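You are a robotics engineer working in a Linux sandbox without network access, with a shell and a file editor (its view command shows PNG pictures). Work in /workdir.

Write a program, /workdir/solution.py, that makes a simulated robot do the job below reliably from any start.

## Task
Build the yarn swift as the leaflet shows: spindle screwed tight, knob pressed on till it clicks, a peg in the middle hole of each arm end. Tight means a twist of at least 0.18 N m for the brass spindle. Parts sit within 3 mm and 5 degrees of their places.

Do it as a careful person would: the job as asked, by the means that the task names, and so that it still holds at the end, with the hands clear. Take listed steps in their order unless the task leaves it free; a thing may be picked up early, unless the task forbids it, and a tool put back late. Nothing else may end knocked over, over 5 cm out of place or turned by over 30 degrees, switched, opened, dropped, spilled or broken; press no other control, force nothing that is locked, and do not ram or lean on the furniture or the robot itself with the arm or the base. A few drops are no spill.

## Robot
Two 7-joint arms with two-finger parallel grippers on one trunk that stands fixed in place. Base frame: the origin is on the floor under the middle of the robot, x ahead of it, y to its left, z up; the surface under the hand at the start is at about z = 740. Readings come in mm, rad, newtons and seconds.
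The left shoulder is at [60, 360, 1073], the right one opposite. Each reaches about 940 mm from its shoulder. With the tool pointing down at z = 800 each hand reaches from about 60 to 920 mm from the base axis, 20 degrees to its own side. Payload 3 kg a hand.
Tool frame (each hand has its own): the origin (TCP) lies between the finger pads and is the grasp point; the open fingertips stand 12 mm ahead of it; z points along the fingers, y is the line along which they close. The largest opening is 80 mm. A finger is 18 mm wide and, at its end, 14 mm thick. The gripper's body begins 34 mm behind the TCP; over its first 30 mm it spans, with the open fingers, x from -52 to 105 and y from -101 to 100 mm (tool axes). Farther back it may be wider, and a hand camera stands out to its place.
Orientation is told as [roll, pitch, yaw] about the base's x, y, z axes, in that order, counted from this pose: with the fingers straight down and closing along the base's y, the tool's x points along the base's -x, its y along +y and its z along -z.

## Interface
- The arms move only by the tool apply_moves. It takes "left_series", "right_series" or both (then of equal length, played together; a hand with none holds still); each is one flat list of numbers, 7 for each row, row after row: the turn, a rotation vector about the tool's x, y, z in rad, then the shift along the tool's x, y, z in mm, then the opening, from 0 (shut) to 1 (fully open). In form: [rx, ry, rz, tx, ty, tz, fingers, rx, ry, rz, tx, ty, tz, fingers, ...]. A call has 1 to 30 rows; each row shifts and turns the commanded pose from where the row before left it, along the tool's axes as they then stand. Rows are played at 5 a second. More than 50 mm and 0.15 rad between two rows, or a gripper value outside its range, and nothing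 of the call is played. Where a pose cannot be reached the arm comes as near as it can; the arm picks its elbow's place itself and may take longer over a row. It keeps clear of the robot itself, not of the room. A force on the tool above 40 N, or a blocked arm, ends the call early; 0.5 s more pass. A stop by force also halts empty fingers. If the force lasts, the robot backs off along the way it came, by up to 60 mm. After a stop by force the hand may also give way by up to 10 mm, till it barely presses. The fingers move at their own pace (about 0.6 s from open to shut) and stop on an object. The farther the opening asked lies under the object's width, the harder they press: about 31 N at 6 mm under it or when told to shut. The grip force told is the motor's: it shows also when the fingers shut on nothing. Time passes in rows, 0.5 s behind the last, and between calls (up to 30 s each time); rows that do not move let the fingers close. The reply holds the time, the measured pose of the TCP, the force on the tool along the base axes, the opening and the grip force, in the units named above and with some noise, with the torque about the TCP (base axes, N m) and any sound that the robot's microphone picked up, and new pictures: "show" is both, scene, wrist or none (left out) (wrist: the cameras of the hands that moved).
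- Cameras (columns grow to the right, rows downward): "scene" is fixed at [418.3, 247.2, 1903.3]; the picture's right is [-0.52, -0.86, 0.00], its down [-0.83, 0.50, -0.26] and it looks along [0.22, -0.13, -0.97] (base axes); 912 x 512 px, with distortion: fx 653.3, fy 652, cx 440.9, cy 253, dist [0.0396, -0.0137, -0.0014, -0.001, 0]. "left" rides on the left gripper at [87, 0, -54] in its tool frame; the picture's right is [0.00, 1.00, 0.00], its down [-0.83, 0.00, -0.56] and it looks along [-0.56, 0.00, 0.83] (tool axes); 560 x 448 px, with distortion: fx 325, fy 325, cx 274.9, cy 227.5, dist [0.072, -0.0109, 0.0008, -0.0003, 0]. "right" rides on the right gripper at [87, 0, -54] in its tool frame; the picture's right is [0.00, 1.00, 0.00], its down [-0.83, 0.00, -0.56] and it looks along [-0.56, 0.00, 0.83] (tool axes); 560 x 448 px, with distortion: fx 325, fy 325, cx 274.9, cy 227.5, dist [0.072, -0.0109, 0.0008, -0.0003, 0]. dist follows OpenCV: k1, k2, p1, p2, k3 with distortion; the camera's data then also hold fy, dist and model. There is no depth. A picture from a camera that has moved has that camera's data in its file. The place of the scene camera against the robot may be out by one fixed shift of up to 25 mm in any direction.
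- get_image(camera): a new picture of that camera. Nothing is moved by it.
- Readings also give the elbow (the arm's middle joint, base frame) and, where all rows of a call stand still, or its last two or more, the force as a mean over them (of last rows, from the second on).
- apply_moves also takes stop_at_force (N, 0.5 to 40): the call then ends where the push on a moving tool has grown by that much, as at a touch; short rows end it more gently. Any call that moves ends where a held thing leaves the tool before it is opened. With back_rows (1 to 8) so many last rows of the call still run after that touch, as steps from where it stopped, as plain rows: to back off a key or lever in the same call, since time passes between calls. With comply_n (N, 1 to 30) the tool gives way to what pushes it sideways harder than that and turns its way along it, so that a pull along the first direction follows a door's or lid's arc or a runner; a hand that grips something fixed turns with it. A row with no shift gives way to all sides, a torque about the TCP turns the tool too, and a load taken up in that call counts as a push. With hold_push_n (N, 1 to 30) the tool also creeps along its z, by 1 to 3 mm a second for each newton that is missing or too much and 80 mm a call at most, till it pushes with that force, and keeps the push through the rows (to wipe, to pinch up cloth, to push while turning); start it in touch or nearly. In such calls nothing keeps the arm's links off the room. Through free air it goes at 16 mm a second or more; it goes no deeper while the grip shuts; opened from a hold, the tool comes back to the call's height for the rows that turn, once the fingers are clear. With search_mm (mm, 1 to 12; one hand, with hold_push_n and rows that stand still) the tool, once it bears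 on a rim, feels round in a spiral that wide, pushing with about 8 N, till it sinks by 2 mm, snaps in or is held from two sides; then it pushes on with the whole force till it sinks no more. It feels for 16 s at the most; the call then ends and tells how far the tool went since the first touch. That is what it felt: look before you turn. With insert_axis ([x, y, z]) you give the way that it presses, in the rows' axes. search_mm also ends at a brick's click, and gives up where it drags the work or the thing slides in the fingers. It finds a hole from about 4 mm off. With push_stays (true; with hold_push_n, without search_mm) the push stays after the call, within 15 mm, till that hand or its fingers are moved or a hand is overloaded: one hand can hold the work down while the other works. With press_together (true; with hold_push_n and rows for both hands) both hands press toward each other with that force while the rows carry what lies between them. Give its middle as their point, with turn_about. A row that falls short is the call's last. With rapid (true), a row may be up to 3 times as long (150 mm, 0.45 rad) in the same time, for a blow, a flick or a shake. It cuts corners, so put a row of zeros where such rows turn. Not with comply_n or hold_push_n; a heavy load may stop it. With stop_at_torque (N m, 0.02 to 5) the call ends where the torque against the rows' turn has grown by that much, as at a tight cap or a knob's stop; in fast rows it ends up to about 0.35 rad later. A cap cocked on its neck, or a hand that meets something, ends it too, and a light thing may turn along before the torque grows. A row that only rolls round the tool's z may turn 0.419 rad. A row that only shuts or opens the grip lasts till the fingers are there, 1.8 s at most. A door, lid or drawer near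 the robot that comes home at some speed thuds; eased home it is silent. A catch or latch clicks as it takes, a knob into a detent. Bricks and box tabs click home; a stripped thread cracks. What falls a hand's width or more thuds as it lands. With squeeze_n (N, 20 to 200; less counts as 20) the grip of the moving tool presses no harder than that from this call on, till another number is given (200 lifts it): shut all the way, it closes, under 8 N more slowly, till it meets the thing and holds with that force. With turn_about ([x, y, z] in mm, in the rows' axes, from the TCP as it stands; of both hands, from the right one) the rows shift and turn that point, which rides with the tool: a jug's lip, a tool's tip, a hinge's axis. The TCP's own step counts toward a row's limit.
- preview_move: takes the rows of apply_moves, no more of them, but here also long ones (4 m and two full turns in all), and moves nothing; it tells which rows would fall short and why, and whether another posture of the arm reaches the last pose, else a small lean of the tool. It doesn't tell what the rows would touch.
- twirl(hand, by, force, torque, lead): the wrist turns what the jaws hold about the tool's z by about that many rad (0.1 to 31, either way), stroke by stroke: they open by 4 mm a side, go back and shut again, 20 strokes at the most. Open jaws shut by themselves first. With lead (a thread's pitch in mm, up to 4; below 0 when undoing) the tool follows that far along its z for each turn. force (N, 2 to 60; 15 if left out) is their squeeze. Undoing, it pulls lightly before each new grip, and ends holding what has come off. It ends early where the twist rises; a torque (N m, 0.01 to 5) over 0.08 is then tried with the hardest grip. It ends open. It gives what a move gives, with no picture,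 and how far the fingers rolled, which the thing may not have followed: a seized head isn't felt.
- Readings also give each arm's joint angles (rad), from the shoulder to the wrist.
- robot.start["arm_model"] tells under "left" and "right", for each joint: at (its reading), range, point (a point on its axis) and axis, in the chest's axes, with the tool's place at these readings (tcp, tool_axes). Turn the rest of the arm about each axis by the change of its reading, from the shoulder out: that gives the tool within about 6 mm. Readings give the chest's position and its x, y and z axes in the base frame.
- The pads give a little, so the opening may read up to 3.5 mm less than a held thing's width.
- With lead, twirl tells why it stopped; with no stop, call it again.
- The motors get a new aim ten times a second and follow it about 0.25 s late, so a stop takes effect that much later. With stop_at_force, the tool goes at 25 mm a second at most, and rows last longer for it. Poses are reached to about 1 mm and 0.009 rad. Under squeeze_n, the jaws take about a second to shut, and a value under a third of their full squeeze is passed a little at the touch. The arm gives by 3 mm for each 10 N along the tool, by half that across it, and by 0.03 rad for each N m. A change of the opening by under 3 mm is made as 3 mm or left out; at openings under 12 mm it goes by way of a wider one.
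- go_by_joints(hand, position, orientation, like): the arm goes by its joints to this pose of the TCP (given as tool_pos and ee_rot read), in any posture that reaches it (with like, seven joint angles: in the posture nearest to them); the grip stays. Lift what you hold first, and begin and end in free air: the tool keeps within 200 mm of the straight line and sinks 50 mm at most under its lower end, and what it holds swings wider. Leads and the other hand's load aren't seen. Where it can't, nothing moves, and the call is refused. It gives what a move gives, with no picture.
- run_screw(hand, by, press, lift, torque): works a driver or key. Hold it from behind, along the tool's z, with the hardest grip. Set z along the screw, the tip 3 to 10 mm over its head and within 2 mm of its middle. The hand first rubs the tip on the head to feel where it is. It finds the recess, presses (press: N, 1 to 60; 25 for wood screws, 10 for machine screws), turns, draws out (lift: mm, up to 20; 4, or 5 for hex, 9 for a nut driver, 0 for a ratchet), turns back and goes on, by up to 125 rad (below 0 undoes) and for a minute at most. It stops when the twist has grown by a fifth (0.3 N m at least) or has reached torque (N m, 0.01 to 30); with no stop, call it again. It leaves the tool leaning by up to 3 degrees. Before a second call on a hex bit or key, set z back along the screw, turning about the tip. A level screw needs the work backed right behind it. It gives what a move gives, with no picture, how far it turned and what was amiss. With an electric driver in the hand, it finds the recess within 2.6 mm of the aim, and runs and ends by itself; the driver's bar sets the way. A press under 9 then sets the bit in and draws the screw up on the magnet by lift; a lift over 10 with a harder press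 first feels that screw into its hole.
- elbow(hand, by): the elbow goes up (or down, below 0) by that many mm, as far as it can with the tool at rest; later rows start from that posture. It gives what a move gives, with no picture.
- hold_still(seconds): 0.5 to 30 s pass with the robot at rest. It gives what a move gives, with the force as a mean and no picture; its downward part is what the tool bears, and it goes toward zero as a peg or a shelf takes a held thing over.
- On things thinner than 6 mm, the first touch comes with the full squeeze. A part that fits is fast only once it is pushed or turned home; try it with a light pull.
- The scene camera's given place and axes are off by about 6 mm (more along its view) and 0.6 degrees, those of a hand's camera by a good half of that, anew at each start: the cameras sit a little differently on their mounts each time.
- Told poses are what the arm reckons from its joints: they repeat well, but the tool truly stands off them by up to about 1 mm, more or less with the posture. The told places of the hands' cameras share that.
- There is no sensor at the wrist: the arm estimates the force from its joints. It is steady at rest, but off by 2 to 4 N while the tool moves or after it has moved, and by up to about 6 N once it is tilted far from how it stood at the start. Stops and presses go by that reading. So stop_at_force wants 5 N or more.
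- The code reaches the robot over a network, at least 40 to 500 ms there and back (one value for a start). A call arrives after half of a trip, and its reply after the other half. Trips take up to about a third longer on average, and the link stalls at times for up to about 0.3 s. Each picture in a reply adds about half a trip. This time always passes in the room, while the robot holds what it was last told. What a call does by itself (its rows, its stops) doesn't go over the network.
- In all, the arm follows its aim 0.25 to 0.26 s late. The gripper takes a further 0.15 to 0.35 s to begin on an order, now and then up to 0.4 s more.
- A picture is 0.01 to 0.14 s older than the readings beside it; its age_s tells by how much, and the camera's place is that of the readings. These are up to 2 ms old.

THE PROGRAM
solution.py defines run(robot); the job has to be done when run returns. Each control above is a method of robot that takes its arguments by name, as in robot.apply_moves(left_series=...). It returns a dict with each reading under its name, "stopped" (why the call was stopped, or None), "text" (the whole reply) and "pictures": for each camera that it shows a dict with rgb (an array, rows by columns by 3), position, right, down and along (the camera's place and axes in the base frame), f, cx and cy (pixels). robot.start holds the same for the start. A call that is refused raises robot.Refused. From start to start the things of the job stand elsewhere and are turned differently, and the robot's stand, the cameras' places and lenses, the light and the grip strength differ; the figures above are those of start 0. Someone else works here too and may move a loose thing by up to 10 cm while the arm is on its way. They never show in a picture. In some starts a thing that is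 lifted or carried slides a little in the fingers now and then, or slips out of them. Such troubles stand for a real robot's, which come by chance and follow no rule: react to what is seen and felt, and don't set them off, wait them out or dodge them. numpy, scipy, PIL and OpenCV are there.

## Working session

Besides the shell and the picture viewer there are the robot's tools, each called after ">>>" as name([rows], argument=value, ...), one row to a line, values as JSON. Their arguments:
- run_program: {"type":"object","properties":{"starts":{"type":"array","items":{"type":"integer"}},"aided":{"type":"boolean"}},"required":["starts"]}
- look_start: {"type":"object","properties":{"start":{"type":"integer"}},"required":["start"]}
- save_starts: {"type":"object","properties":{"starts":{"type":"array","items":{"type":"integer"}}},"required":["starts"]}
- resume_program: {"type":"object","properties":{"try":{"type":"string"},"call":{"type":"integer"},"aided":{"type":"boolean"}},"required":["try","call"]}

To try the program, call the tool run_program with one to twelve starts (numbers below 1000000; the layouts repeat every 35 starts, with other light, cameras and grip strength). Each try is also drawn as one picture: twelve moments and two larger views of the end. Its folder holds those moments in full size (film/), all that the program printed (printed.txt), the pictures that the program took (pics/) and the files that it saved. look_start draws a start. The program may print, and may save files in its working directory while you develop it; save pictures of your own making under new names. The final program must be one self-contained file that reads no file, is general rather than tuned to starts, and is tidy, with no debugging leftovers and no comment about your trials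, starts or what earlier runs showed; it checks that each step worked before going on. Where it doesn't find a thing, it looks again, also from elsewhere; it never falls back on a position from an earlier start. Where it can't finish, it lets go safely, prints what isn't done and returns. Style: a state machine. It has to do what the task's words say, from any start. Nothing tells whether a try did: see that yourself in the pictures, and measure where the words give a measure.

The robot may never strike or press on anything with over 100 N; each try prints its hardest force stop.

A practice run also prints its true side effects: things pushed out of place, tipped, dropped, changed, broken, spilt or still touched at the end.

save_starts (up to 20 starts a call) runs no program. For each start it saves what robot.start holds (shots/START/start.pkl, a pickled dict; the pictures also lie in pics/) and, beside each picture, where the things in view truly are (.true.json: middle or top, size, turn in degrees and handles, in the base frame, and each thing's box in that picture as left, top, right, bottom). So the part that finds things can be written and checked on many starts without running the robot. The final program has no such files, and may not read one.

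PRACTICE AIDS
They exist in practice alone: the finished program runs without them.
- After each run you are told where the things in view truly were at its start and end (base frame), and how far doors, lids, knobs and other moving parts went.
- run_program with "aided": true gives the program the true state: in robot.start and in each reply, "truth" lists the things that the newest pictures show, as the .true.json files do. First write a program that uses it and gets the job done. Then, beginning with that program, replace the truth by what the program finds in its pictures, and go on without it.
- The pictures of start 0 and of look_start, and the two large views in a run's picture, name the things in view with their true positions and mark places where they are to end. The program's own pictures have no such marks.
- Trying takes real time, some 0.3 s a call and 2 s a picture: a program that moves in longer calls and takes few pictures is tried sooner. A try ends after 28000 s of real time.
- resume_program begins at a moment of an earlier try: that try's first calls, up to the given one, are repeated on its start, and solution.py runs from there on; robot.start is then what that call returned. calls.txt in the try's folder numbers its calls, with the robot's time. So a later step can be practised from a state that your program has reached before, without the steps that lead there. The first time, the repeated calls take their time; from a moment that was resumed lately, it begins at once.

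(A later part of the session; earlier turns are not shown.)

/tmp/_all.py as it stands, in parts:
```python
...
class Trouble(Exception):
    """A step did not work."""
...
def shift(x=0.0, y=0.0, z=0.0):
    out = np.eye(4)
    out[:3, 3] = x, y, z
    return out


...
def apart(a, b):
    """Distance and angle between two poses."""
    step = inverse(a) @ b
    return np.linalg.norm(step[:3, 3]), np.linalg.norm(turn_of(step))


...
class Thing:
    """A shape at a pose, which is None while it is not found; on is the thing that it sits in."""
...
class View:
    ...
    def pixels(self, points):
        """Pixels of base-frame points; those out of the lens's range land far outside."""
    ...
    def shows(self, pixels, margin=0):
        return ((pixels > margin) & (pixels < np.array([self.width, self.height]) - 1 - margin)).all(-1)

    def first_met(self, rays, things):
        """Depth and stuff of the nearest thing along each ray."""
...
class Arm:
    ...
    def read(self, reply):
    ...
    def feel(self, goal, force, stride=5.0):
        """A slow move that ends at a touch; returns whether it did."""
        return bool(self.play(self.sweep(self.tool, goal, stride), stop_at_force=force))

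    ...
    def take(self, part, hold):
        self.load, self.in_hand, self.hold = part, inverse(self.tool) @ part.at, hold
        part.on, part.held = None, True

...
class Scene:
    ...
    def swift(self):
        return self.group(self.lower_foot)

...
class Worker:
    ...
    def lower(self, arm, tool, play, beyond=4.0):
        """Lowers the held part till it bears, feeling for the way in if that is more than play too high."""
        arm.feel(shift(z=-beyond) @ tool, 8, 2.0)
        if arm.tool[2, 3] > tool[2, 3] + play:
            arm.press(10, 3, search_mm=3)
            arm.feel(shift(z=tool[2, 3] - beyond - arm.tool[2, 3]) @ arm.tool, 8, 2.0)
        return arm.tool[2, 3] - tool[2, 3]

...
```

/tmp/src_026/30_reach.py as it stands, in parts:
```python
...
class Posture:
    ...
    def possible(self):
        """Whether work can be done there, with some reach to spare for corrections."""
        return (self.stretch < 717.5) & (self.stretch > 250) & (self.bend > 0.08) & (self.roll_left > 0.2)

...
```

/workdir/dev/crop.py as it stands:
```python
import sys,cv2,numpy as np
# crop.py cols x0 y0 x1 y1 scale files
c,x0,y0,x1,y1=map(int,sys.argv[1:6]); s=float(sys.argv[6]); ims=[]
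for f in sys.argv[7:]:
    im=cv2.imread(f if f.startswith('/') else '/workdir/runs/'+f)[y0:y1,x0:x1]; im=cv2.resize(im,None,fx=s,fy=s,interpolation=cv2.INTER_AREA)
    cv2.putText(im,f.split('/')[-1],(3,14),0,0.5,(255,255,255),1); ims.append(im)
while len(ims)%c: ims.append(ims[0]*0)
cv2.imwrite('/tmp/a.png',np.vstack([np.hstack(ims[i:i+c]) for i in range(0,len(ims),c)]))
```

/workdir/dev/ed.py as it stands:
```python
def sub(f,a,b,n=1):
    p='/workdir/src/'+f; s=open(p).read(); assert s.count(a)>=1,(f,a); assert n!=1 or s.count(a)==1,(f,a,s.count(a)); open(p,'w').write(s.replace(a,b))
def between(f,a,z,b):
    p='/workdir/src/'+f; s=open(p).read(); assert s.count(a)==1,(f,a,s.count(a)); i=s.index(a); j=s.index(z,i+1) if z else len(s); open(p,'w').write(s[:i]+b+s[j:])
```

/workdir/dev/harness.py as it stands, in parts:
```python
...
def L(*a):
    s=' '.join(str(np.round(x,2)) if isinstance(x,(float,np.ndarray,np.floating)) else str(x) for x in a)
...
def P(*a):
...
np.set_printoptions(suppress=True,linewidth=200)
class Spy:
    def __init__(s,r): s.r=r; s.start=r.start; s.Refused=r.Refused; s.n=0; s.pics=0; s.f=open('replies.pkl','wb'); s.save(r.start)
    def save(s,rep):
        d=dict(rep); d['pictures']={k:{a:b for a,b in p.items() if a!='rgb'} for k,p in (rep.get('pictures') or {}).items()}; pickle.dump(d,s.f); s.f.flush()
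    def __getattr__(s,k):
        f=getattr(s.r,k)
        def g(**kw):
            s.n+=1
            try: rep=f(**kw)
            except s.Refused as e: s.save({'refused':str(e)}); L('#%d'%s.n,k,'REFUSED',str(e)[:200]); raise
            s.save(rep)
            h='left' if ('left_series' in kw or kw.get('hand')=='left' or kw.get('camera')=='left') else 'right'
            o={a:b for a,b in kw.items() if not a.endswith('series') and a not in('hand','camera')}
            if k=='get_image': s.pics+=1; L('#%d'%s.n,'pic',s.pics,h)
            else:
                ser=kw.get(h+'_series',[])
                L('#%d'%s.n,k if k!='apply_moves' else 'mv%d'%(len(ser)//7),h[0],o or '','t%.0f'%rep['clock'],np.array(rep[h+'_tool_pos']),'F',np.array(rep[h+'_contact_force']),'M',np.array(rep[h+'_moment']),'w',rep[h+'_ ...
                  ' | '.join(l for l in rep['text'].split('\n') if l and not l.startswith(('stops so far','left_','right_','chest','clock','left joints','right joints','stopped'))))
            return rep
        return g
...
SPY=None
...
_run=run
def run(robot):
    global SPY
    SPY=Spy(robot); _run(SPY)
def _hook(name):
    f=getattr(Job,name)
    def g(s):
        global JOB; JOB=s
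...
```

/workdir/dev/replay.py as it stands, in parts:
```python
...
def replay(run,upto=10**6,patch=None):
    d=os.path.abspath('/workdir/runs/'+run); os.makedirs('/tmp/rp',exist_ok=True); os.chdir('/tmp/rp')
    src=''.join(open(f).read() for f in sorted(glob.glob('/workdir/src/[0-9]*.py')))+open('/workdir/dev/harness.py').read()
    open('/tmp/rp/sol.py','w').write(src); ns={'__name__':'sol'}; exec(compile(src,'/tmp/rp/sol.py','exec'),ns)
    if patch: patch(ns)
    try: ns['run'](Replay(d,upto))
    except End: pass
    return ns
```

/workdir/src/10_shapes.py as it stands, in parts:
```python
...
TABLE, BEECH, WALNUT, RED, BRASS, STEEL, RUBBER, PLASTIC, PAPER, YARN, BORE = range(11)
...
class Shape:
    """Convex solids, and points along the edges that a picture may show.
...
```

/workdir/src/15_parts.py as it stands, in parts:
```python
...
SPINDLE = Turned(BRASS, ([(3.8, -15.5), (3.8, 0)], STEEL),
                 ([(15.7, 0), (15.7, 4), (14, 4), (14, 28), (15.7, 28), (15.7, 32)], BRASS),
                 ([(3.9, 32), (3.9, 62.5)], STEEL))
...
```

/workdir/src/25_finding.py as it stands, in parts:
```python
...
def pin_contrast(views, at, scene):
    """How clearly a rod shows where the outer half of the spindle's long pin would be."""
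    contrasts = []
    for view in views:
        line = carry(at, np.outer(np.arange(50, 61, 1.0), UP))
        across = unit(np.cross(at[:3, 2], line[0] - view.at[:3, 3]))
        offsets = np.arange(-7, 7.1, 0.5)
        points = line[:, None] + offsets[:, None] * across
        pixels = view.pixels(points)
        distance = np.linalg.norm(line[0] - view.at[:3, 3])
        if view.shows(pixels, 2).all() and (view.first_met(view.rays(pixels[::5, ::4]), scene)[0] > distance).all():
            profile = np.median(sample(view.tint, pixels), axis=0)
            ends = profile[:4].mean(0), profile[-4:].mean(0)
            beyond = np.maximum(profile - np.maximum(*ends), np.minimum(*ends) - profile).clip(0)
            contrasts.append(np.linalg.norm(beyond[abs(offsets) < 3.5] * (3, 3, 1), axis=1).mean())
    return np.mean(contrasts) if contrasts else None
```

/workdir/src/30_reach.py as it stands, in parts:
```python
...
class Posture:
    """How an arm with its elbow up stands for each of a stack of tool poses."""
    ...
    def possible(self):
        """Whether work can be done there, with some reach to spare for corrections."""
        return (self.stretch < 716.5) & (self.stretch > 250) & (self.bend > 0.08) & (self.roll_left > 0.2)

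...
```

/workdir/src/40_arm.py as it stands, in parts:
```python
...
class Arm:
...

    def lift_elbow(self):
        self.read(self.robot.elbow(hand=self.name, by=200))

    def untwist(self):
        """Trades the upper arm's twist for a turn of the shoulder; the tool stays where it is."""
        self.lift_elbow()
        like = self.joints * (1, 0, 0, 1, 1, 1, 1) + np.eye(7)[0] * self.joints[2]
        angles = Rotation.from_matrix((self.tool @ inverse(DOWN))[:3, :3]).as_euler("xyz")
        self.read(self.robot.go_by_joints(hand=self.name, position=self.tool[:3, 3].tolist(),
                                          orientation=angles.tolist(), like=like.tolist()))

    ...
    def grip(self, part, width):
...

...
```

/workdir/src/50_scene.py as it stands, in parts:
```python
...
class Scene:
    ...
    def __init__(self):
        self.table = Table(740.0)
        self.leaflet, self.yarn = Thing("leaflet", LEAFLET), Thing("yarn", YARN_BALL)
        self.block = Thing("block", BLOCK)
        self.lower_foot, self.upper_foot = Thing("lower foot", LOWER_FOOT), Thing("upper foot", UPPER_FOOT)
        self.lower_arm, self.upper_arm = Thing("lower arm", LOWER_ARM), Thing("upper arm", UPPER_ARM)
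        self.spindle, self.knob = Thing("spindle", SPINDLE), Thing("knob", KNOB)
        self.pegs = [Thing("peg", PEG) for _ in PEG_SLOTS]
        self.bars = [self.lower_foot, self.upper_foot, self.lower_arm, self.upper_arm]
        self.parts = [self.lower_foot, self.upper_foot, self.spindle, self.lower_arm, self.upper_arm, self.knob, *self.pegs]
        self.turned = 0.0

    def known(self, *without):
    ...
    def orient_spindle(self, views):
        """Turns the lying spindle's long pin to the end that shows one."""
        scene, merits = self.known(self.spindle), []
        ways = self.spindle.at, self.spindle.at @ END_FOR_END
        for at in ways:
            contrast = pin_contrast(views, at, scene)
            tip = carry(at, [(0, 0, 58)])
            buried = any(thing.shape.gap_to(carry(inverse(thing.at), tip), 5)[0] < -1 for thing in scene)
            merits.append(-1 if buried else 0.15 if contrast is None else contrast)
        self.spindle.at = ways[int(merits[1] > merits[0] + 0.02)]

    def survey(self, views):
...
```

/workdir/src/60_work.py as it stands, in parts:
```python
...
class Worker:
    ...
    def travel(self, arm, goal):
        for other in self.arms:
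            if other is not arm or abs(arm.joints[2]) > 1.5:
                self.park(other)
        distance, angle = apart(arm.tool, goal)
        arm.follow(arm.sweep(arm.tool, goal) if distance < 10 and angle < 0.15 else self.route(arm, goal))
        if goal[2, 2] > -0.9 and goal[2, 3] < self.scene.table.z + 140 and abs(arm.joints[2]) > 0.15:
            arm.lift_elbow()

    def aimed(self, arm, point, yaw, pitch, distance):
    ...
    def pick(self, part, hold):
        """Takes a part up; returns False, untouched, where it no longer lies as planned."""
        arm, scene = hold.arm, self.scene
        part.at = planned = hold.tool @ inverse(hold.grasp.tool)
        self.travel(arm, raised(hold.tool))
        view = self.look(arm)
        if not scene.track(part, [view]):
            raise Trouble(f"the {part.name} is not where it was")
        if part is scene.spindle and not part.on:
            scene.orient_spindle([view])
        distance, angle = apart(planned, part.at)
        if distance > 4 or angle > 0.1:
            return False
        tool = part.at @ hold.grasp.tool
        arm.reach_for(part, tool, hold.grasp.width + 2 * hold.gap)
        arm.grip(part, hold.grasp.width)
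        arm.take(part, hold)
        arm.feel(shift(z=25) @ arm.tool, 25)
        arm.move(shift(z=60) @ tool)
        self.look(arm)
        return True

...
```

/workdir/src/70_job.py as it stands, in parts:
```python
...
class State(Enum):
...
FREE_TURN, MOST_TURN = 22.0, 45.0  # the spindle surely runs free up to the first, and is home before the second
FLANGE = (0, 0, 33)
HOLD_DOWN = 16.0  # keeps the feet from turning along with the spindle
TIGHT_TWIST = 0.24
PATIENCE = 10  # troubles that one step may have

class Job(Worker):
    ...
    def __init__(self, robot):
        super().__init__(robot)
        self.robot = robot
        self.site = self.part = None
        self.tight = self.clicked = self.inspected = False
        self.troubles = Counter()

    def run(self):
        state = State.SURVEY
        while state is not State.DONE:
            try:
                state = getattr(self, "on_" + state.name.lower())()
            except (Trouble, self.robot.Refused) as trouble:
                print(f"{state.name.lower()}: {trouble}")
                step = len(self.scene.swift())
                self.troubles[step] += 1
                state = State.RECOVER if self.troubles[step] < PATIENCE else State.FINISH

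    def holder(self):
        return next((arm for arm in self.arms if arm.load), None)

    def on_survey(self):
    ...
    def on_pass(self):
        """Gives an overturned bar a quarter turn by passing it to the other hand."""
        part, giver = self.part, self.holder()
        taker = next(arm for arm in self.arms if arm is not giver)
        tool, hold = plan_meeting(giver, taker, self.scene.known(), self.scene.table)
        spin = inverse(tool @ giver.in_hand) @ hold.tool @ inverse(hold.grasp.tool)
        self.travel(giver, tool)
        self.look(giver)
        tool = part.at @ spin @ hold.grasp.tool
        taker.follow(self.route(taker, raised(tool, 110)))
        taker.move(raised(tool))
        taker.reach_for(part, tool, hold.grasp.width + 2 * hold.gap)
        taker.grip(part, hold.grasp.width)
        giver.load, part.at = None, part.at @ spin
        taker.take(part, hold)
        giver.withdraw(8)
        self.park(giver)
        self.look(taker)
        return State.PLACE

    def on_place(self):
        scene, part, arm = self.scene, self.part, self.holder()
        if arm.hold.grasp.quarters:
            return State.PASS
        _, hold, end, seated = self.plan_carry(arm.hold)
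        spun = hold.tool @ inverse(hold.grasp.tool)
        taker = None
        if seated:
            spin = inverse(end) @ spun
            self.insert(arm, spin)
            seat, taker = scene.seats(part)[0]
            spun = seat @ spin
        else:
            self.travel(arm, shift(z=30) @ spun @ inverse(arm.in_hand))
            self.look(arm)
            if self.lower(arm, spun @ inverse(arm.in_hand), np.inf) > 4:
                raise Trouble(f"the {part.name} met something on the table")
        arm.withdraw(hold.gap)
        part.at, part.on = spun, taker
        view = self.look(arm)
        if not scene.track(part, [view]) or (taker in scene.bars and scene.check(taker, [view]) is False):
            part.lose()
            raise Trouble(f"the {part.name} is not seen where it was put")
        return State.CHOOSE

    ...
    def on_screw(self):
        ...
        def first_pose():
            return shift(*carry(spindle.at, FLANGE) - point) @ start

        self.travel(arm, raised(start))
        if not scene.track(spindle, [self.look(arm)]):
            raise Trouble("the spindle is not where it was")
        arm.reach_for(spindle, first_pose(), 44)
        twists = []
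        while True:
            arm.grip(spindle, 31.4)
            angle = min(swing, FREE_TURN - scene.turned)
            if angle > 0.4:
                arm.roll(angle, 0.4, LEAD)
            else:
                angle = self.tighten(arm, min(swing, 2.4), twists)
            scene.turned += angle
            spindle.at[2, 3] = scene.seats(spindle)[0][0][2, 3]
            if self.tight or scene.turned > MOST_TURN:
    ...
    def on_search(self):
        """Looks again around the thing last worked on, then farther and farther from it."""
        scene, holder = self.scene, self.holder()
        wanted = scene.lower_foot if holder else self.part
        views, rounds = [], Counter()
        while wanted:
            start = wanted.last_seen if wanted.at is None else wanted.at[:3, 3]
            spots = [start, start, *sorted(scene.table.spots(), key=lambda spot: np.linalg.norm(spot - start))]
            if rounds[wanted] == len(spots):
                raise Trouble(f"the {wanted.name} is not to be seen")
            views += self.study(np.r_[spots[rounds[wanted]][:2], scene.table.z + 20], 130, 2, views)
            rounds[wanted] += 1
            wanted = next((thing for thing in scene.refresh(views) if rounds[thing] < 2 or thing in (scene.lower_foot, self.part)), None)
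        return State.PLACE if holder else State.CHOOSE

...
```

>>> run_program(starts=[28])

```text
start 28: the program ran to its end; ended at 150 s after 80 calls; force stops 0; side effects: none; picture: runs/029_start28/film.png
truly, at the start (base frame, mm): 
truly, at the end (base frame, mm): 
0 0 q3 0.05 710.3:0.78,1.4 712.3:0.75,0.6 714.3:0.70,0.7 716.3:0.66,0.4 718.3:0.53,0.3 720.3:0.42,1.3 722.3:0.42,3.2
0 -0.35 q3 0.04 710.9:0.77,0.4 712.9:0.73,0.7 714.9:0.69,0.4 716.9:0.61,0.2 718.9:0.48,0.4 720.8:0.45,1.6 722.8:0.45,3.3
0 -0.6 q3 0.01 710.0:0.79,1.3 711.9:0.76,0.6 713.9:0.68,0.8 715.9:0.68,1.1 717.8:0.58,0.7 719.8:0.37,2.1 721.8:0.37,3.3
3.5 0.35 q3 0.37 710.7:0.75,0.9 712.7:0.72,0.6 714.6:0.68,1.5 716.6:0.58,0.9 718.6:0.45,0.8 720.6:0.47,2.0 722.6:0.47,4.0
0.5 -0.35 q3 0.16 710.6:0.79,1.0 712.6:0.75,0.8 714.6:0.67,0.9 716.5:0.62,0.8 718.5:0.56,0.3 720.4:0.44,1.2 722.4:0.43,3.2
1.4 0 q3 0.24 710.3:0.77,1.2 712.3:0.75,1.0 714.3:0.70,1.1 716.3:0.66,0.6 718.3:0.53,0.3 720.3:0.44,1.5 722.3:0.44,3.4
0 -0.7 q3 0.16 710.2:0.78,0.2 712.2:0.73,0.4 714.1:0.70,0.9 716.1:0.63,0.4 718.1:0.54,0.5 720.1:0.49,2.2 722.1:0.49,3.8
```

```bash
cd /workdir/dev && python - <<'EOF'
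from ed import *
sub('30_reach.py','self.stretch < 716.5','self.stretch < 717.5')
sub('60_work.py','part.at = planned = hold.tool @ inverse(hold.grasp.tool)','part.at = hold.at')
sub('60_work.py','''        distance, angle = apart(planned, part.at)
        if distance > 4 or angle > 0.1:
            return False
        tool = part.at @ hold.grasp.tool
''','''        tool = part.at @ inverse(hold.at) @ hold.tool
        distance, angle = apart(hold.tool, tool)
        if distance > 4 or angle > 0.1 or Posture(arm, tool).stretch[0] > 719:
            return False
''')
sub('60_work.py','''        arm.take(part, hold)
        arm.feel(shift(z=25)''','''        part.at = tool @ inverse(hold.grasp.tool)
        arm.take(part, hold)
        arm.feel(shift(z=25)''')
sub('70_job.py','''        spun = hold.tool @ inverse(hold.grasp.tool)
        taker = None
''','''        spun, taker = hold.at, None
''')
sub('70_job.py','spin = inverse(tool @ giver.in_hand) @ hold.tool @ inverse(hold.grasp.tool)','spin = inverse(tool @ giver.in_hand) @ hold.at')
sub('70_job.py','''                raise Trouble(f"the {wanted.name} is not to be seen")''','''                self.troubles[len(scene.swift())] += PATIENCE // 2
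                raise Trouble(f"the {wanted.name} is not to be seen")''')
EOF
cd .. && ./mk harness; cat > dev/sum <<'EOF'
#!/bin/bash
cd /workdir/runs; for r in $1_*; do echo "${r#*_start}: $(grep -c '^#' $r/log.txt) $(grep '!!' $r/log.txt | sed 's/!! \(the \)\?//' | uniq -c | tr -s ' ' | tr '\n' ';' | cut -c1-260) $(grep -o '[a-z]* [a-z]* leant on something, up to [0-9]* N' $r/log.txt | sort | uniq | tail -1)"; done
EOF
chmod +x dev/sum
```

```text
(no output)
```

>>> run_program(starts=[35,72,41,46,56,63,67,12,14,15])

```text
start 35: the program did not end by itself; ended at 35230 s after 12444 calls; force stops 0; side effects: none; picture: runs/030_start35/film.png
truly, at the start (base frame, mm): 
truly, at the end (base frame, mm):

start 72: the program ran to its end; ended at 615 s after 320 calls; force stops 0; side effects: none; picture: runs/030_start72/film.png
truly, at the start (base frame, mm): 
truly, at the end (base frame, mm): lower foot middle [663.0, -1.0, 750.0], turned 22.0 degrees; upper foot middle [662.0, -1.0, 750.0], turned 112.0 degrees; swift arm middle [663.0, -1.0, 801.0], turned 22.0 degrees; swift arm middle [663.0, -1.0, 801.0], turned -68.0 degrees; yarn peg middle [764.0, 40.0, 844.0], turned -68.0 degrees; brass spindle middle [663.0, -1.0, 783.0], turned 41.0 degrees; top knob middle [663.0, -1.0, 828.0], turned 122.0 degrees; peg block middle [684.0, -199.0, 752.0], turned -91.0 degrees
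The yarn swift is built.

start 41: the program ran to its end; ended at 926 s after 359 calls; force stops 0; side effects: none; picture: runs/030_start41/film.png
truly, at the start (base frame, mm): 
truly, at the end (base frame, mm): 
pick: the upper foot slipped out of the fingers
place: the spindle slipped out of the fingers
place: the spindle met something on its way down
place: the spindle did not go in
place: the spindle did not go in
place: the spindle did not go in
place: the spindle did not go in
place: the spindle did not go in
screw: the spindle is not where it was
screw: the fingers missed the spindle
search: the spindle is not to be seen
Not done: spindle not fitted; lower arm not fitted; upper arm not fitted; knob not fitted; peg not fitted; peg not fitted; peg not fitted; peg not fitted; spindle not tight; knob not clicked; last check not passed

start 46: the program ran to its end; ended at 613 s after 336 calls; force stops 0; side effects: none; picture: runs/030_start46/film.png
truly, at the start (base frame, mm): 
truly, at the end (base frame, mm): lower foot middle [635.0, 43.0, 750.0], turned 15.0 degrees; upper foot middle [634.0, 43.0, 750.0], turned -75.0 degrees; swift arm middle [635.0, 43.0, 801.0], turned -165.0 degrees; swift arm middle [635.0, 43.0, 801.0], turned -75.0 degrees; yarn peg middle [741.0, 70.0, 844.0], turned -91.0 degrees; yarn peg middle [663.0, -64.0, 844.0], turned -75.0 degrees; yarn peg middle [608.0, 149.0, 844.0], turned -37.0 degrees; yarn peg middle [528.0, 15.0, 844.0], turned -60.0 degrees; top knob middle [635.0, 43.0, 828.0], turned -176.0 degrees; peg block middle [705.0, -169.0, 752.0], turned -92.0 degrees
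place: the spindle slipped out of the fingers
The yarn swift is built.

start 56: the program ran to its end; ended at 496 s after 197 calls; force stops 0; side effects: none; picture: runs/030_start56/film.png
truly, at the start (base frame, mm): 
truly, at the end (base frame, mm): 
pick: the upper foot is not where it was
place: the spindle met something on its way down
screw: the spindle is not where it was
screw: the spindle is not where it was
screw: the spindle is not where it was
screw: the spindle is not where it was
screw: the spindle is not where it was
screw: the spindle is not where it was
screw: the spindle is not where it was
screw: the spindle is not where it was
screw: the spindle is not where it was
screw: the spindle is not where it was
Not done: lower arm not fitted; upper arm not fitted; knob not fitted; peg not fitted; peg not fitted; peg not fitted; peg not fitted; spindle not tight; knob not clicked; last check not passed

start 63: the program ran to its end; ended at 565 s after 324 calls; force stops 0; side effects: none; picture: runs/030_start63/film.png
truly, at the start (base frame, mm): 
truly, at the end (base frame, mm): lower foot middle [622.0, -31.0, 750.0], turned 32.0 degrees; upper foot middle [621.0, -31.0, 750.0], turned -58.0 degrees; swift arm middle [622.0, -31.0, 801.0], turned 32.0 degrees; swift arm middle [622.0, -31.0, 801.0], turned -58.0 degrees; yarn peg middle [716.0, 27.0, 844.0], turned -46.0 degrees; yarn peg middle [680.0, -124.0, 844.0], turned -92.0 degrees; yarn peg middle [564.0, 63.0, 844.0], turned -44.0 degrees; yarn peg middle [529.0, -89.0, 844.0], turned -56.0 degrees; brass spindle middle [622.0, -31.0, 783.0], turned -67.0 degrees; top knob middle [622.0, -31.0, 828.0], turned 107.0 degrees; peg block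 middle [720.0, -322.0, 752.0], turned -91.0 degrees
place: the spindle is not seen where it was put
screw: the feet have moved
The yarn swift is built.

start 67: the program ran to its end; ended at 550 s after 321 calls; force stops 0; side effects: none; picture: runs/030_start67/film.png
truly, at the start (base frame, mm): 
truly, at the end (base frame, mm): lower foot middle [530.0, 73.0, 750.0], turned 19.0 degrees; swift arm middle [531.0, 73.0, 801.0], turned 19.0 degrees; swift arm middle [531.0, 73.0, 801.0], turned -71.0 degrees; yarn peg middle [635.0, 108.0, 844.0], turned -42.0 degrees; yarn peg middle [566.0, -32.0, 844.0], turned -86.0 degrees; yarn peg middle [495.0, 177.0, 844.0], turned -116.0 degrees; brass spindle middle [530.0, 73.0, 783.0], turned -126.0 degrees; peg block middle [745.0, -167.0, 752.0], turned -109.0 degrees
place: the upper foot is not seen where it was put
The yarn swift is built.

start 12: the program ran to its end; ended at 520 s after 308 calls; force stops 0; side effects: none; picture: runs/030_start12/film.png
truly, at the start (base frame, mm): 
truly, at the end (base frame, mm): lower foot middle [575.0, 103.0, 750.0], turned 23.0 degrees; upper foot middle [574.0, 103.0, 750.0], turned -67.0 degrees; swift arm middle [575.0, 103.0, 801.0], turned 23.0 degrees; swift arm middle [575.0, 103.0, 801.0], turned -67.0 degrees; yarn peg middle [676.0, 146.0, 844.0], turned -97.0 degrees; yarn peg middle [618.0, 1.0, 844.0], turned -67.0 degrees; yarn peg middle [533.0, 204.0, 844.0], turned -23.0 degrees; yarn peg middle [474.0, 61.0, 844.0], turned -37.0 degrees; brass spindle middle [575.0, 103.0, 783.0], turned -150.0 degrees; top knob middle [575.0, 103.0, 828.0], turned -151.0 degrees
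The yarn swift is built.

start 14: the program ran to its end; ended at 492 s after 292 calls; force stops 0; side effects: none; picture: runs/030_start14/film.png
truly, at the start (base frame, mm): 
truly, at the end (base frame, mm): lower foot middle [568.0, 78.0, 750.0], turned -3.0 degrees; swift arm middle [568.0, 78.0, 801.0], turned 178.0 degrees; swift arm middle [568.0, 78.0, 801.0], turned -92.0 degrees; yarn peg middle [678.0, 75.0, 844.0], turned -46.0 degrees; yarn peg middle [571.0, 188.0, 844.0], turned -60.0 degrees; yarn peg middle [565.0, -32.0, 844.0], turned -137.0 degrees; brass spindle middle [568.0, 78.0, 783.0], turned -164.0 degrees; peg block middle [650.0, -264.0, 752.0], turned -101.0 degrees
The yarn swift is built.

start 15: the program ran to its end; ended at 506 s after 295 calls; force stops 0; side effects: none; picture: runs/030_start15/film.png
truly, at the start (base frame, mm): 
truly, at the end (base frame, mm): lower foot middle [635.0, 31.0, 750.0], turned 26.0 degrees; upper foot middle [635.0, 31.0, 750.0], turned -64.0 degrees; swift arm middle [635.0, 31.0, 801.0], turned 26.0 degrees; swift arm middle [635.0, 31.0, 801.0], turned -64.0 degrees; yarn peg middle [734.0, 80.0, 844.0], turned -48.0 degrees; yarn peg middle [683.0, -68.0, 844.0], turned -77.0 degrees; yarn peg middle [587.0, 130.0, 844.0], turned -34.0 degrees; yarn peg middle [536.0, -17.0, 844.0], turned -64.0 degrees; brass spindle middle [635.0, 31.0, 783.0], turned -101.0 degrees; top knob middle [635.0, 31.0, 828.0], turned 141.0 degrees; peg block middle [612.0, -288.0, 752.0], turned -101.0 degrees
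The yarn swift is built.
```

```bash
cd /workdir; dev/sum 030; du -sh runs/030_start35; df -h /workdir | tail -1; grep '^==\|plan' runs/030_start35/log.txt | sed -n '1,40p' | cut -c1-90 | uniq | tail -22; grep -v '^#\|err' runs/030_start35/log.txt | sed -n '400,412p' | cut -c1-150
```

```text
12: 308  
14: 292  
15: 295  
35: 12443  
41: 359  1 upper foot slipped out of the fingers; 1 spindle slipped out of the fingers; 1 spindle met something on its way down; 5 spindle did not go in; 1 spindle is not where it was; 1 fingers missed the spindle; 1 spindle is not to be seen; 
46: 336  1 spindle slipped out of the fingers; 
56: 197  1 upper foot is not where it was; 1 spindle met something on its way down; 10 spindle is not where it was; 
63: 324  1 spindle is not seen where it was put; 1 feet have moved; 
67: 321  1 upper foot is not seen where it was put; 
72: 320  
1.6G	runs/030_start35
/dev/vda        252G  5.1G   77G   7% /
   plan spindle r(3,49|w8 l15 g10 c1) > r(3,49|w8 l75 g10 c2)
== on_choose spindle
== on_pick spindle
   plan spindle r(3,49|w8 l15 g10 c2) > r(3,49|w8 l75 g10 c2)
== on_choose spindle
== on_pick spindle
   plan spindle r(3,49|w8 l15 g10 c1) > r(3,49|w8 l75 g10 c2)
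== on_choose spindle
== on_pick spindle
   plan spindle r(3,49|w8 l15 g10 c2) > r(3,49|w8 l75 g10 c2)
== on_choose spindle
== on_pick spindle
   plan spindle r(3,49|w8 l15 g10 c1) > r(3,49|w8 l75 g10 c2)
== on_choose spindle
== on_pick spindle
   plan spindle r(3,49|w8 l15 g10 c2) > r(3,49|w8 l75 g10 c2)
== on_choose spindle
== on_pick spindle
   plan spindle r(3,49|w8 l15 g10 c1) > r(3,49|w8 l75 g10 c2)
== on_choose spindle
== on_pick spindle
   plan spindle r(3,49|w8 l15 g10 c2) > r(3,49|w8 l75 g10 c2)
   pin 0.64
== on_choose spindle
== on_pick spindle
   plan spindle r(3,49|w8 l15 g10 c1) > r(3,49|w8 l75 g10 c2)
   track spindle True 0.83/105 sup 0.71 vague 0.15 d [ 0.09 -0.24  0.  ] [0.42 0.   0.  ]
   pin 0.96
   pin 1.62
== on_choose spindle
== on_pick spindle
   plan spindle r(3,49|w8 l15 g10 c2) > r(3,49|w8 l75 g10 c2)
   track spindle True 0.66/105 sup 0.62 vague 0.15 d [0.52 0.55 0.  ] [-0.4  0.   0. ]
   pin 0.02
   pin 0.68
```

```bash
cd /workdir/dev && python - <<'EOF'
from ed import *
between('70_job.py','    def run(self):','    def holder','''    def run(self):
        state = State.SURVEY
        while state is not State.DONE:
            step = len(self.scene.swift())
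            self.effort[step] += 1
            if self.effort[step] > PATIENCE:
                state = State.FINISH
            try:
                state = getattr(self, "on_" + state.name.lower())()
            except (Trouble, self.robot.Refused) as trouble:
                print(f"{state.name.lower()}: {trouble}")
                state = State.RECOVER

''')
sub('70_job.py','PATIENCE = 10  # troubles that one step may have','PATIENCE = 45  # states that one step may go through')
sub('70_job.py','self.troubles = Counter()','self.effort = Counter()')
sub('70_job.py','self.troubles[len(scene.swift())] += PATIENCE // 2','self.effort[len(scene.swift())] += PATIENCE // 2')
s=open('harness.py').read()
s=s.replace("            s.n+=1\n            try:","            s.n+=1\n            if s.n>800 or time.time()-s.t0>1500: P('HARNESS CAP',s.n); raise Cap()\n            try:")
s=s.replace("class Spy:\n    def __init__(s,r): s.r=r;","class Cap(BaseException): pass\nclass Spy:\n    def __init__(s,r): s.t0=time.time(); s.r=r;")
s=s.replace("    SPY=Spy(robot); _run(SPY)","    SPY=Spy(robot)\n    try: _run(SPY)\n    except Cap: pass\n    L('REAL',time.time()-SPY.t0)")
open('harness.py','w').write(s)
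EOF
cd ../runs/030_start35; ls o*.jpg | sort -V | sed -n '8,11p'; ls o*.jpg l*.jpg | sort -V | awk '{n=substr($0,2)+0; if(n>200) print}' | xargs rm; ls pics | sort -n | tail -n +200 | sed 's/^/pics\//' | xargs rm;  grep -A3 -m3 'track spindle' log.txt | cut -c1-120; grep -m3 'find spindle' log.txt; grep -B1 -m3 'track spindle' log.txt | grep '#'
```

```text
o086.jpg
o089.jpg
o092.jpg
o095.jpg
   track spindle True 0.84/129 sup 0.83 vague 0.09 d [0.5  0.39 0.  ] [-0.17 -0.63 -0.  ]
   pin 1.27
   pin 0.0
#72 mv4 r  t153 [840.3 -76.7 844.1] F [-1.2 -1.2 -0.4] M [ 0.19 -0.15  0.08] w 43.8 q [0.24 1.13 0.22]  
--
   track spindle True 0.69/130 sup 0.63 vague 0.09 d [1.45 0.12 0.  ] [0.05 0.2  0.  ]
== on_choose spindle
== on_pick spindle
   plan spindle r(3,49|w8 l15 g10 c1) > r(3,49|w8 l75 g10 c2)
--
   track spindle True 0.76/107 sup 0.65 vague 0.15 d [-0.46 -0.06  0.  ] [0.37 0.   0.  ]
   pin 0.92
   pin 1.97
== on_choose spindle
   find spindle [846. -62. 756.  72.  67. -72.] None 0.74/284
   find spindle [846. -62. 756.  73.  67. -73.] None 0.83/330
#71 pic 22 right
#84 pic 25 right
#86 pic 26 right
```

```bash
cd /workdir && python dev/crop.py 3 200 0 920 620 0.55 030_start35/o084.jpg 030_start35/o086.jpg 030_start35/o089.jpg; dev/ctx 030_start41 'spindle met' 1 22 1 135 | grep -v '^ track [^su]'
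```

```text
== on_pick spindle
 plan spindle l(3,49|w8 l15 g10 c2) > l(3,49|w8 l75 g10 c3)
#145 mv20 r t318 [ 448.2 -432.1 953.9] F [1. 1. 1.1] w 79.7 q [ 0.16 -0.29 -0.36]
#146 mv30 l t326 [716.5 182.2 827.1] F [ 0.6 0.1 -0.7] w 80.1 q [0.24 0.85 0.01]
#147 mv1 l t327 [716.6 182.2 827.4] F [ 0.6 0.2 -0.8] w 80.1 q [0.24 0.85 0.01]
 track spindle True 0.65/105 sup 0.58 vague 0.16 d [-0.07 0.04 0. ] [ 0.08 -0. -0. ]
 pin 0.14
 pin 0.1
#149 mv4 l t329 [716.5 181.3 828.4] F [-0.1 0.7 -0.8] w 27.4 q [0.24 0.85 0.01]
#150 mv15 l {sf10} t332 [716.8 181.1 758.8] F [ 0.8 -0.8 -1.8] w 27.4 q [0.23 0.98 0.03]
#151 mv1 l t334 [716.5 181.1 758. ] F [ 1. -0.8 -1.9] w 6.8 q [0.23 0.99 0.03]
#152 mv6 l {sf25} t336 [716. 181. 783.7] F [ 0.9 -0.9 -2.1] w 6.8 q [0.23 0.93 0.03]
#153 mv2 l t337 [716.5 182.1 817.5] F [ 1.2 -0.5 -1.8] w 6.8 q [0.24 0.87 0.02]
 load spindle 0.62 d(tool) [-0.05 -0.33 -0.18] [ 0. -0.04 0. ]
== on_place spindle
 plan spindle l(3,49|w8 l15 g10 c2) > l(3,49|w8 l75 g10 c3)
#155 mv30 l t345 [686.7 54.1 858.9] F [-0.3 0. -2.7] w 6.8 q [ 0.24 1.03 -0.06]
#156 mv8 l t347 [680. 26.7 839.3] F [0.7 0.8 1.4] w 6.8 q [ 0.22 1.14 -0. ]
 load spindle 0.32 d(tool) [0.01 0.13 0. ] [-0. 0. -0.01]
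 track upper foot True 0.75/84 sup 0.64 vague 0.11 d [-0.04 -0.09 0. ] [0. 0. 0.05]
#158 mv2 l t349 [664.8 1.8 838.5] F [-1. 1.2 -2.2] w 6.8 q [0.25 1.1 0.01]
#159 mv3 l {sf12} t350 [665.5 0.1 836.8] F [-0.1 1.1 -1.9] w 6.8 q [ 0.27 1.11 -0.02] stopped in row 3: FORCE
!! the spindle met something on its way down
== on_recover spindle
```

View /tmp/a.png

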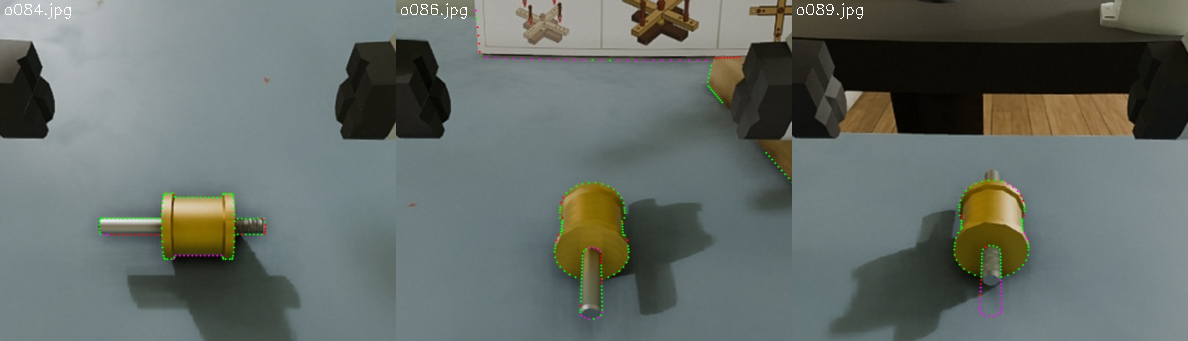

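```bash
cd /workdir && for r in 12 14 15 41 46 56 63 67 72; do echo "$r: $(grep ' pin \|find spindle\|slipped' runs/030_start$r/log.txt | sed 's/ *pin //; s/ *find spindle.*/F|/; s/!!.*/SLIP/' | head -30 | tr '\n' ' ')"; done; dev/ctx 030_start41 'spindle slipped' 1 3 22 135 | grep -v '^ track [^s]\|^#1[34]'; dev/ctx 030_start56 'spindle met' 1 14 22 135 | grep -v '^ track [^su]'
```

```text
12: 0.59 0.02 F| 0.84 0.06 F| 1.05 0.07 0.59 0.35 
14: 0.41 0.01 F| 0.51 0.01 F| 0.6 0.01 0.6 0.07 
15: 0.38 0.01 F| 0.48 0.01 F| 0.7 0.03 
41: 0.25 0.01 F| 0.31 0.01 F| SLIP 0.35 0.01 0.37 0.06 SLIP 0.32 0.05 F| None 0.0 0.8 1.2 0.17 0.28 0.78 0.81 0.14 0.1 F| F| F| F| F| 
46: 0.34 0.04 F| 0.46 0.03 F| 0.69 0.01 SLIP 0.45 0.08 F| 0.52 0.16 0.48 0.01 
56: None 0.26 F| 0.4 None F| 0.5 None 0.48 0.73 0.01 0.0 
63: 0.0 0.54 F| 0.49 0.0 F| 0.55 0.0 0.76 0.01 F| 0.72 0.41 
67: 0.54 None F| 0.65 None F| 0.6 None 0.54 0.24 
72: 0.42 0.08 F| 0.48 0.01 F| 0.52 0.02 0.75 0.07 
== on_place spindle
 plan spindle l(3,49|w8 l15 g10 c1) > l(3,49|w8 l75 g10 c3)
#110 mv30 l t231 [ 640.9 -126.7 857.9] F [ 1.7 0.7 -0.1] w 0.0 q [0.67 0.79 0.03] stopped in row 3: the held thing left the tool
!! the spindle slipped out of the fingers
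== on_recover spindle
#111 mv1 l t232 [ 640.9 -126.9 858.1] F [1.8 0.6 0.2] w 10.0 q [0.67 0.79 0.03]
#112 mv6 l {sf15} t234 [ 641.7 -125.4 887.3] F [ 0.7 -0.3 -0.2] w 10.0 q [0.66 0.74 0.03]
#113 mv3 l t236 [ 644. -123.1 927.8] F [ 0.8 0.7 -0.1] w 80.1 q [0.66 0.67 0.03]
== on_search spindle
#114 mv26 l t242 [ 659.4 -146.4 957.8] F [ 0.1 -1. -0.3] w 80.1 q [0.33 0.72 0.45]
#116 mv30 l t249 [ 602.7 -158.4 944.7] F [-0.7 -1.2 -0.6] w 80.1 q [ 0.8 0.77 -0.06]
#117 mv1 l t250 [ 602.8 -158.2 944.5] F [-0.6 -1.2 -0.6] w 80.1 q [ 0.8 0.77 -0.06]
 pin 0.32
 pin 0.05
 find spindle [ 634. -131. 755. -103. 39. 103.] None 0.85/257
== on_choose spindle
== on_pick spindle
 plan spindle l(0,16|w28 l0 g10 c0) ~ l(0,16|w28 l0 g10 c0)
#119 mv9 l t255 [ 621.6 -120.2 825.4] F [ 0. -0.1 0.5] w 80.1 q [0.69 0.9 0.02]
 track spindle True 0.84/118 sup 0.72 vague 0.1 d [ 0.73 -0.4 0. ] [0.1 0. 0. ]
 pin None
#99 mv4 r t236 [644.3 84.9 829.2] F [ 0.6 -0.8 -0.4] w 27.9 q [0.53 1.05 0.14]
#100 mv14 r {sf10} t240 [644.7 84.7 760.1] F [ 0.9 0.1 -0.2] w 27.9 q [0.54 1.18 0.14]
#101 mv1 r t241 [644.8 84.9 760.3] F [1.4 0.2 0.8] w 6.8 q [0.54 1.18 0.14]
#102 mv6 r {sf25} t243 [644.9 84.7 784.9] F [ 0.5 -0.8 -3. ] w 6.8 q [0.53 1.13 0.15]
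#103 mv2 r t245 [644.8 84.8 819.5] F [ 0.7 1.1 -2. ] w 7.0 q [0.52 1.08 0.16]
 load spindle 0.45 d(tool) [0.06 1.01 0.19] [-0.01 0.02 -0.01]
== on_place spindle
 plan spindle r(3,49|w8 l15 g10 c2) > r(3,49|w8 l75 g10 c2)
#105 mv21 r t251 [666.9 -16.4 840.8] F [-1.5 -2.9 4.8] w 7.0 q [ 0.99 1.43 -0.51]
#106 elbow r {'by': 200} t252 [666.9 -16.3 840.8] F [-1.7 -2.7 4.9] w 7.0 q [ 0.99 1.43 -0.51] right : row 1
 load spindle 0.54 d(tool) [ 0.05 -0.61 -0.01] [ 0. -0.01 -0.01]
 track upper foot True 0.91/75 sup 0.89 vague 0.13 d [-0.26 1.1 0. ] [ 0. 0. -0.06]
#108 mv3 r t254 [633.1 -54.1 840.6] F [ 0.7 -1.9 5.5] w 7.0 q [ 1.14 1.18 -0.55]
#109 mv3 r {sf12} t256 [633.9 -54.8 838.7] F [-1.7 -1.9 -0.2] w 7.0 q [ 1.13 1.18 -0.55] stopped in row 3: FORCE
!! the spindle met something on its way down
== on_recover spindle
#110 mv7 r {sf20} t258 [633.8 -54.5 870.3] F [-0.3 -1.9 -2.1] w 7.0 q [ 1.14 1.12 -0.56]
== on_search spindle
#111 mv18 r t263 [ 657.5 -157.4 959.1] F [ 1.3 0.3 -3.3] w 7.0 q [ 0.66 0.76 -0.55]
 load spindle 0.46 d(tool) [ 0.06 -0.38 -0.65] [-0.03 0.01 0.14]
#113 mv18 r t268 [710.5 10.2 958. ] F [-0.7 -2.5 -0.7] w 7.0 q [ 0.88 0.84 -0.38]
 load spindle 0.36 d(tool) [-0.02 0.02 0.04] [ 0. -0.01 0. ]
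 track upper foot True 0.79/273 sup 0.66 vague 0.09 d [ 0.02 -0.74 0. ] [0. 0. 0.02]
== on_place spindle
 plan spindle r(3,49|w8 l15 g10 c2) > r(3,49|w8 l75 g10 c2)
#115 mv10 r t272 [665.6 -16.3 839.6] F [-2. -2. 1.1] w 7.0 q [ 1.03 1.44 -0.6 ]
#116 elbow r {'by': 200} t273 [665.5 -16.4 839.2] F [-2. -1.9 1.1] w 7.0 q [ 1.03 1.44 -0.6 ] right : row 1
 load spindle 0.41 d(tool) [-9.37 0.38 2.25] [-0.02 0.01 0.02]
 track upper foot True 0.90/77 sup 0.9 vague 0.13 d [-0.22 0.81 0. ] [ 0. 0. -0.06]
#118 mv3 r t276 [634.2 -55.4 839.6] F [-0.9 -2.3 0.3] w 7.0 q [ 1.18 1.21 -0.63]
#119 mv1 r {sf12} t277 [634.5 -55.3 838. ] F [-0.3 -2.2 0.6] w 7.0 q [ 1.18 1.21 -0.63]
 load spindle 0.56 d(tool) [-0.07 -0.25 -0.04] [-0. -0.03 -0. ]
#121 mv2 r t278 [633.9 -54.4 839.2] F [-1.1 -2.3 -0.5] w 7.0 q [ 1.18 1.21 -0.63]
#122 mv2 r t280 [633.9 -54.4 839.1] F [-1.1 -2.3 -0.5] w 7.0 q [ 1.18 1.21 -0.63]
#123 mv2 r t281 [634.5 -55.2 839. ] F [-1.8 -2.7 0.3] w 7.0 q [ 1.18 1.21 -0.63]
#124 mv10 r {sf8} t284 [634.6 -54.8 819.9] F [-1.1 -2.2 0.1] w 7.0 q [ 1.16 1.25 -0.62]
 LOWER spindle in 1 [ 0.1 -0.3 -4.9]
```

```bash
cd /workdir/dev && python - <<'EOF'
from ed import *
sub('25_finding.py','''        if view.shows(pixels, 2).all() and (view.first_met(view.rays(pixels[::5, ::4]), scene)[0] > distance).all():
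''','''        if not view.shows(pixels, 2).all():
            continue
        rays = view.rays(pixels[::5, ::4])
        if (view.first_met(rays, scene)[0] > distance).all() and (view.first_met(rays, [body])[0] > 1e4).all():
''')
sub('25_finding.py','''    contrasts = []
''','''    contrasts, body = [], Thing("body", Shape(BRASS, [solid for solid in SPINDLE.solids if solid.stuff == BRASS]), at)
''')
sub('25_finding.py','''    return np.mean(contrasts) if contrasts else None''','''    return np.median(contrasts) if contrasts else None''')
sub('50_scene.py','''        """Turns the lying spindle's long pin to the end that shows one."""''','''        """Turns the lying spindle's long pin to the end that shows one, and notes if that is in doubt."""''')
sub('50_scene.py','''0.15 if contrast is None else contrast)
        self.spindle.at = ways[int(merits[1] > merits[0] + 0.02)]
''','''0.22 if contrast is None else contrast)
        self.spindle.at, self.pin_in_doubt = ways[np.argmax(merits)], np.ptp(merits) < 0.15
''')
sub('50_scene.py','        self.turned = 0.0\n','        self.turned, self.pin_in_doubt = 0.0, False\n')
sub('60_work.py','if part is scene.spindle and not part.on:','if part is scene.spindle and not part.on and scene.pin_in_doubt:')
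sub('60_work.py','''        if goal[2, 2] > -0.9 and goal[2, 3] < self.scene.table.z + 140 and abs(arm.joints[2]) > 0.15:
            arm.lift_elbow()
''','')
sub('40_arm.py','''    def lift_elbow(self):
        self.read(self.robot.elbow(hand=self.name, by=200))

''','')
sub('40_arm.py','        self.lift_elbow()\n','        self.read(self.robot.elbow(hand=self.name, by=200))\n')
sub('70_job.py','''        while True:
            arm.grip(spindle''','''        for _ in range(MOST_STROKES):
            arm.grip(spindle''')
sub('70_job.py','FLANGE = (0, 0, 33)','MOST_STROKES = 40\nFLANGE = (0, 0, 33)')
EOF
cd ..; dev/ctx 030_start63 'not seen where' 1 13 0 135; dev/ctx 030_start63 'feet have' 1 6 0 135;  dev/ctx 030_start67 'not seen where' 1 12 0 135; grep -h 'LOWER' runs/030_start{12,14,15,46,63,67,72}/log.txt | awk '{k=$2; if($3!="in") k=$2 $3; n=$0; sub(/.* in /,"",n); print k, n}' | awk '$2>1' | cut -c1-60
```

```text
#75 mv2 r t150 [ 902.7 -357.8 822.4] F [-2.7 0.4 -1.6] w 7.2 q [-0.12 1.23 0.3 ]
 load spindle 0.28 d(tool) [-5.86 0.36 15.9 ] [ 0.1 -0.07 -0.31]
== on_place spindle
 plan spindle r(-7,57|w8 l20 g10 c10) ~ r(-7,57|w8 l20 g10 c6)
#77 mv30 r t158 [ 749.7 -485. 889.8] F [-1.7 0.6 0.1] w 7.2 q [-0.22 0.58 0.03]
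#78 mv17 r t162 [ 678.3 -544.1 809.8] F [-0.9 -0.7 -0.3] w 7.2 q [-0.2 0.64 -0.12]
 load spindle 0.28 d(tool) [-0.04 0.17 0.08] [ 0.03 -0.02 -0.09]
#80 mv18 r {sf8} t167 [ 677.3 -546.4 777.6] F [-3.6 -0.8 5.4] w 7.2 q [-0.23 0.71 -0.09]
 LOWER spindle in 1 [1.4 0.9 1.9]
#81 mv1 r t169 [ 677.2 -546.6 777.5] F [-1.9 0. 2. ] w 27.3 q [-0.23 0.71 -0.09]
#82 mv7 r {sf15} t171 [ 678.1 -545. 804.5] F [-2.2 0.8 0.7] w 27.3 q [-0.21 0.65 -0.12]
#83 mv3 r t173 [ 677.1 -546.2 848.1] F [-2.6 1.2 0.8] w 80.1 q [-0.19 0.56 -0.14]
 track spindle False 0.17/128 sup 0.06 vague 0.08 d [0. 0. 0.] [-0. 0. 0.]
!! the spindle is not seen where it was put
#161 mv7 r {sf15} t310 [619.9 -30.7 819.8] F [-2.1 -0.1 -0.6] w 42.6 q [0.09 0.72 0.48]
#162 mv3 r t311 [619.5 -30.2 862.8] F [-1.5 0.6 0.6] w 79.5 q [0.06 0.64 0.52]
 track upper foot False 0.01/71 sup -0.0 vague 0.25 d [0. 0. 0.] [ 0. 0. -0.]
 track upper foot False 0.28/111 sup 0.0 vague 0.12 d [0. 0. 0.] [ 0. 0. -0.]
 track upper foot False 0.07/68 sup 0.0 vague 0.23 d [0. 0. 0.] [0. 0. 0.]
 track upper foot False 0.01/71 sup 0.0 vague 0.2 d [0. 0. 0.] [ 0. 0. -0.]
!! the feet have moved
#59 mv3 l {sf12} t118 [553.9 50. 778. ] F [-0.6 0.5 -0.7] w 39.8 q [0.38 0.61 0.17]
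 load upper foot 0.87 d(tool) [0.18 0.09 0.05] [-0. 0. 0.04]
#61 mv2 l t119 [554. 50.1 778.3] F [-0.6 0.6 -0.7] w 39.8 q [0.38 0.6 0.17]
#62 mv2 l t120 [554. 48.7 778.9] F [-0.3 0.4 -0.7] w 39.8 q [0.38 0.61 0.17]
#63 mv2 l t121 [553.4 49.4 778.1] F [-0.4 0.3 -0.4] w 39.8 q [0.38 0.6 0.17]
#64 mv14 l {sf8} t125 [554. 49.8 754.4] F [-0.7 0.8 3. ] w 39.8 q [0.4 0.66 0.15] stopped in row 14: FORCE
 LOWER upper foot in 1 [-0.2 0.1 0.4]
#65 mv1 l t126 [554. 49.8 754.3] F [-0.5 0.6 0.4] w 52.0 q [0.4 0.66 0.15]
#66 mv7 l {sf15} t128 [553.2 49.8 784. ] F [-0.8 -0.4 -0.3] w 52.0 q [0.39 0.59 0.16]
#67 mv3 l t129 [553.9 49.1 824.1] F [-0.9 0.3 -0.3] w 79.9 q [0.37 0.5 0.19]
 track upper foot True 0.94/82 sup 0.94 vague 0.11 d [0.07 0.08 0. ] [0. 0. 0.37]
 track lower foot False 0.92/74 sup 0.01 vague 10.0 d [0. 0. 0.] [0. 0. 0.]
!! the upper foot is not seen where it was put
knob 3 [-0.3  0.   2. ]
spindle 3 [-2.9  2.8 -2.5]
```

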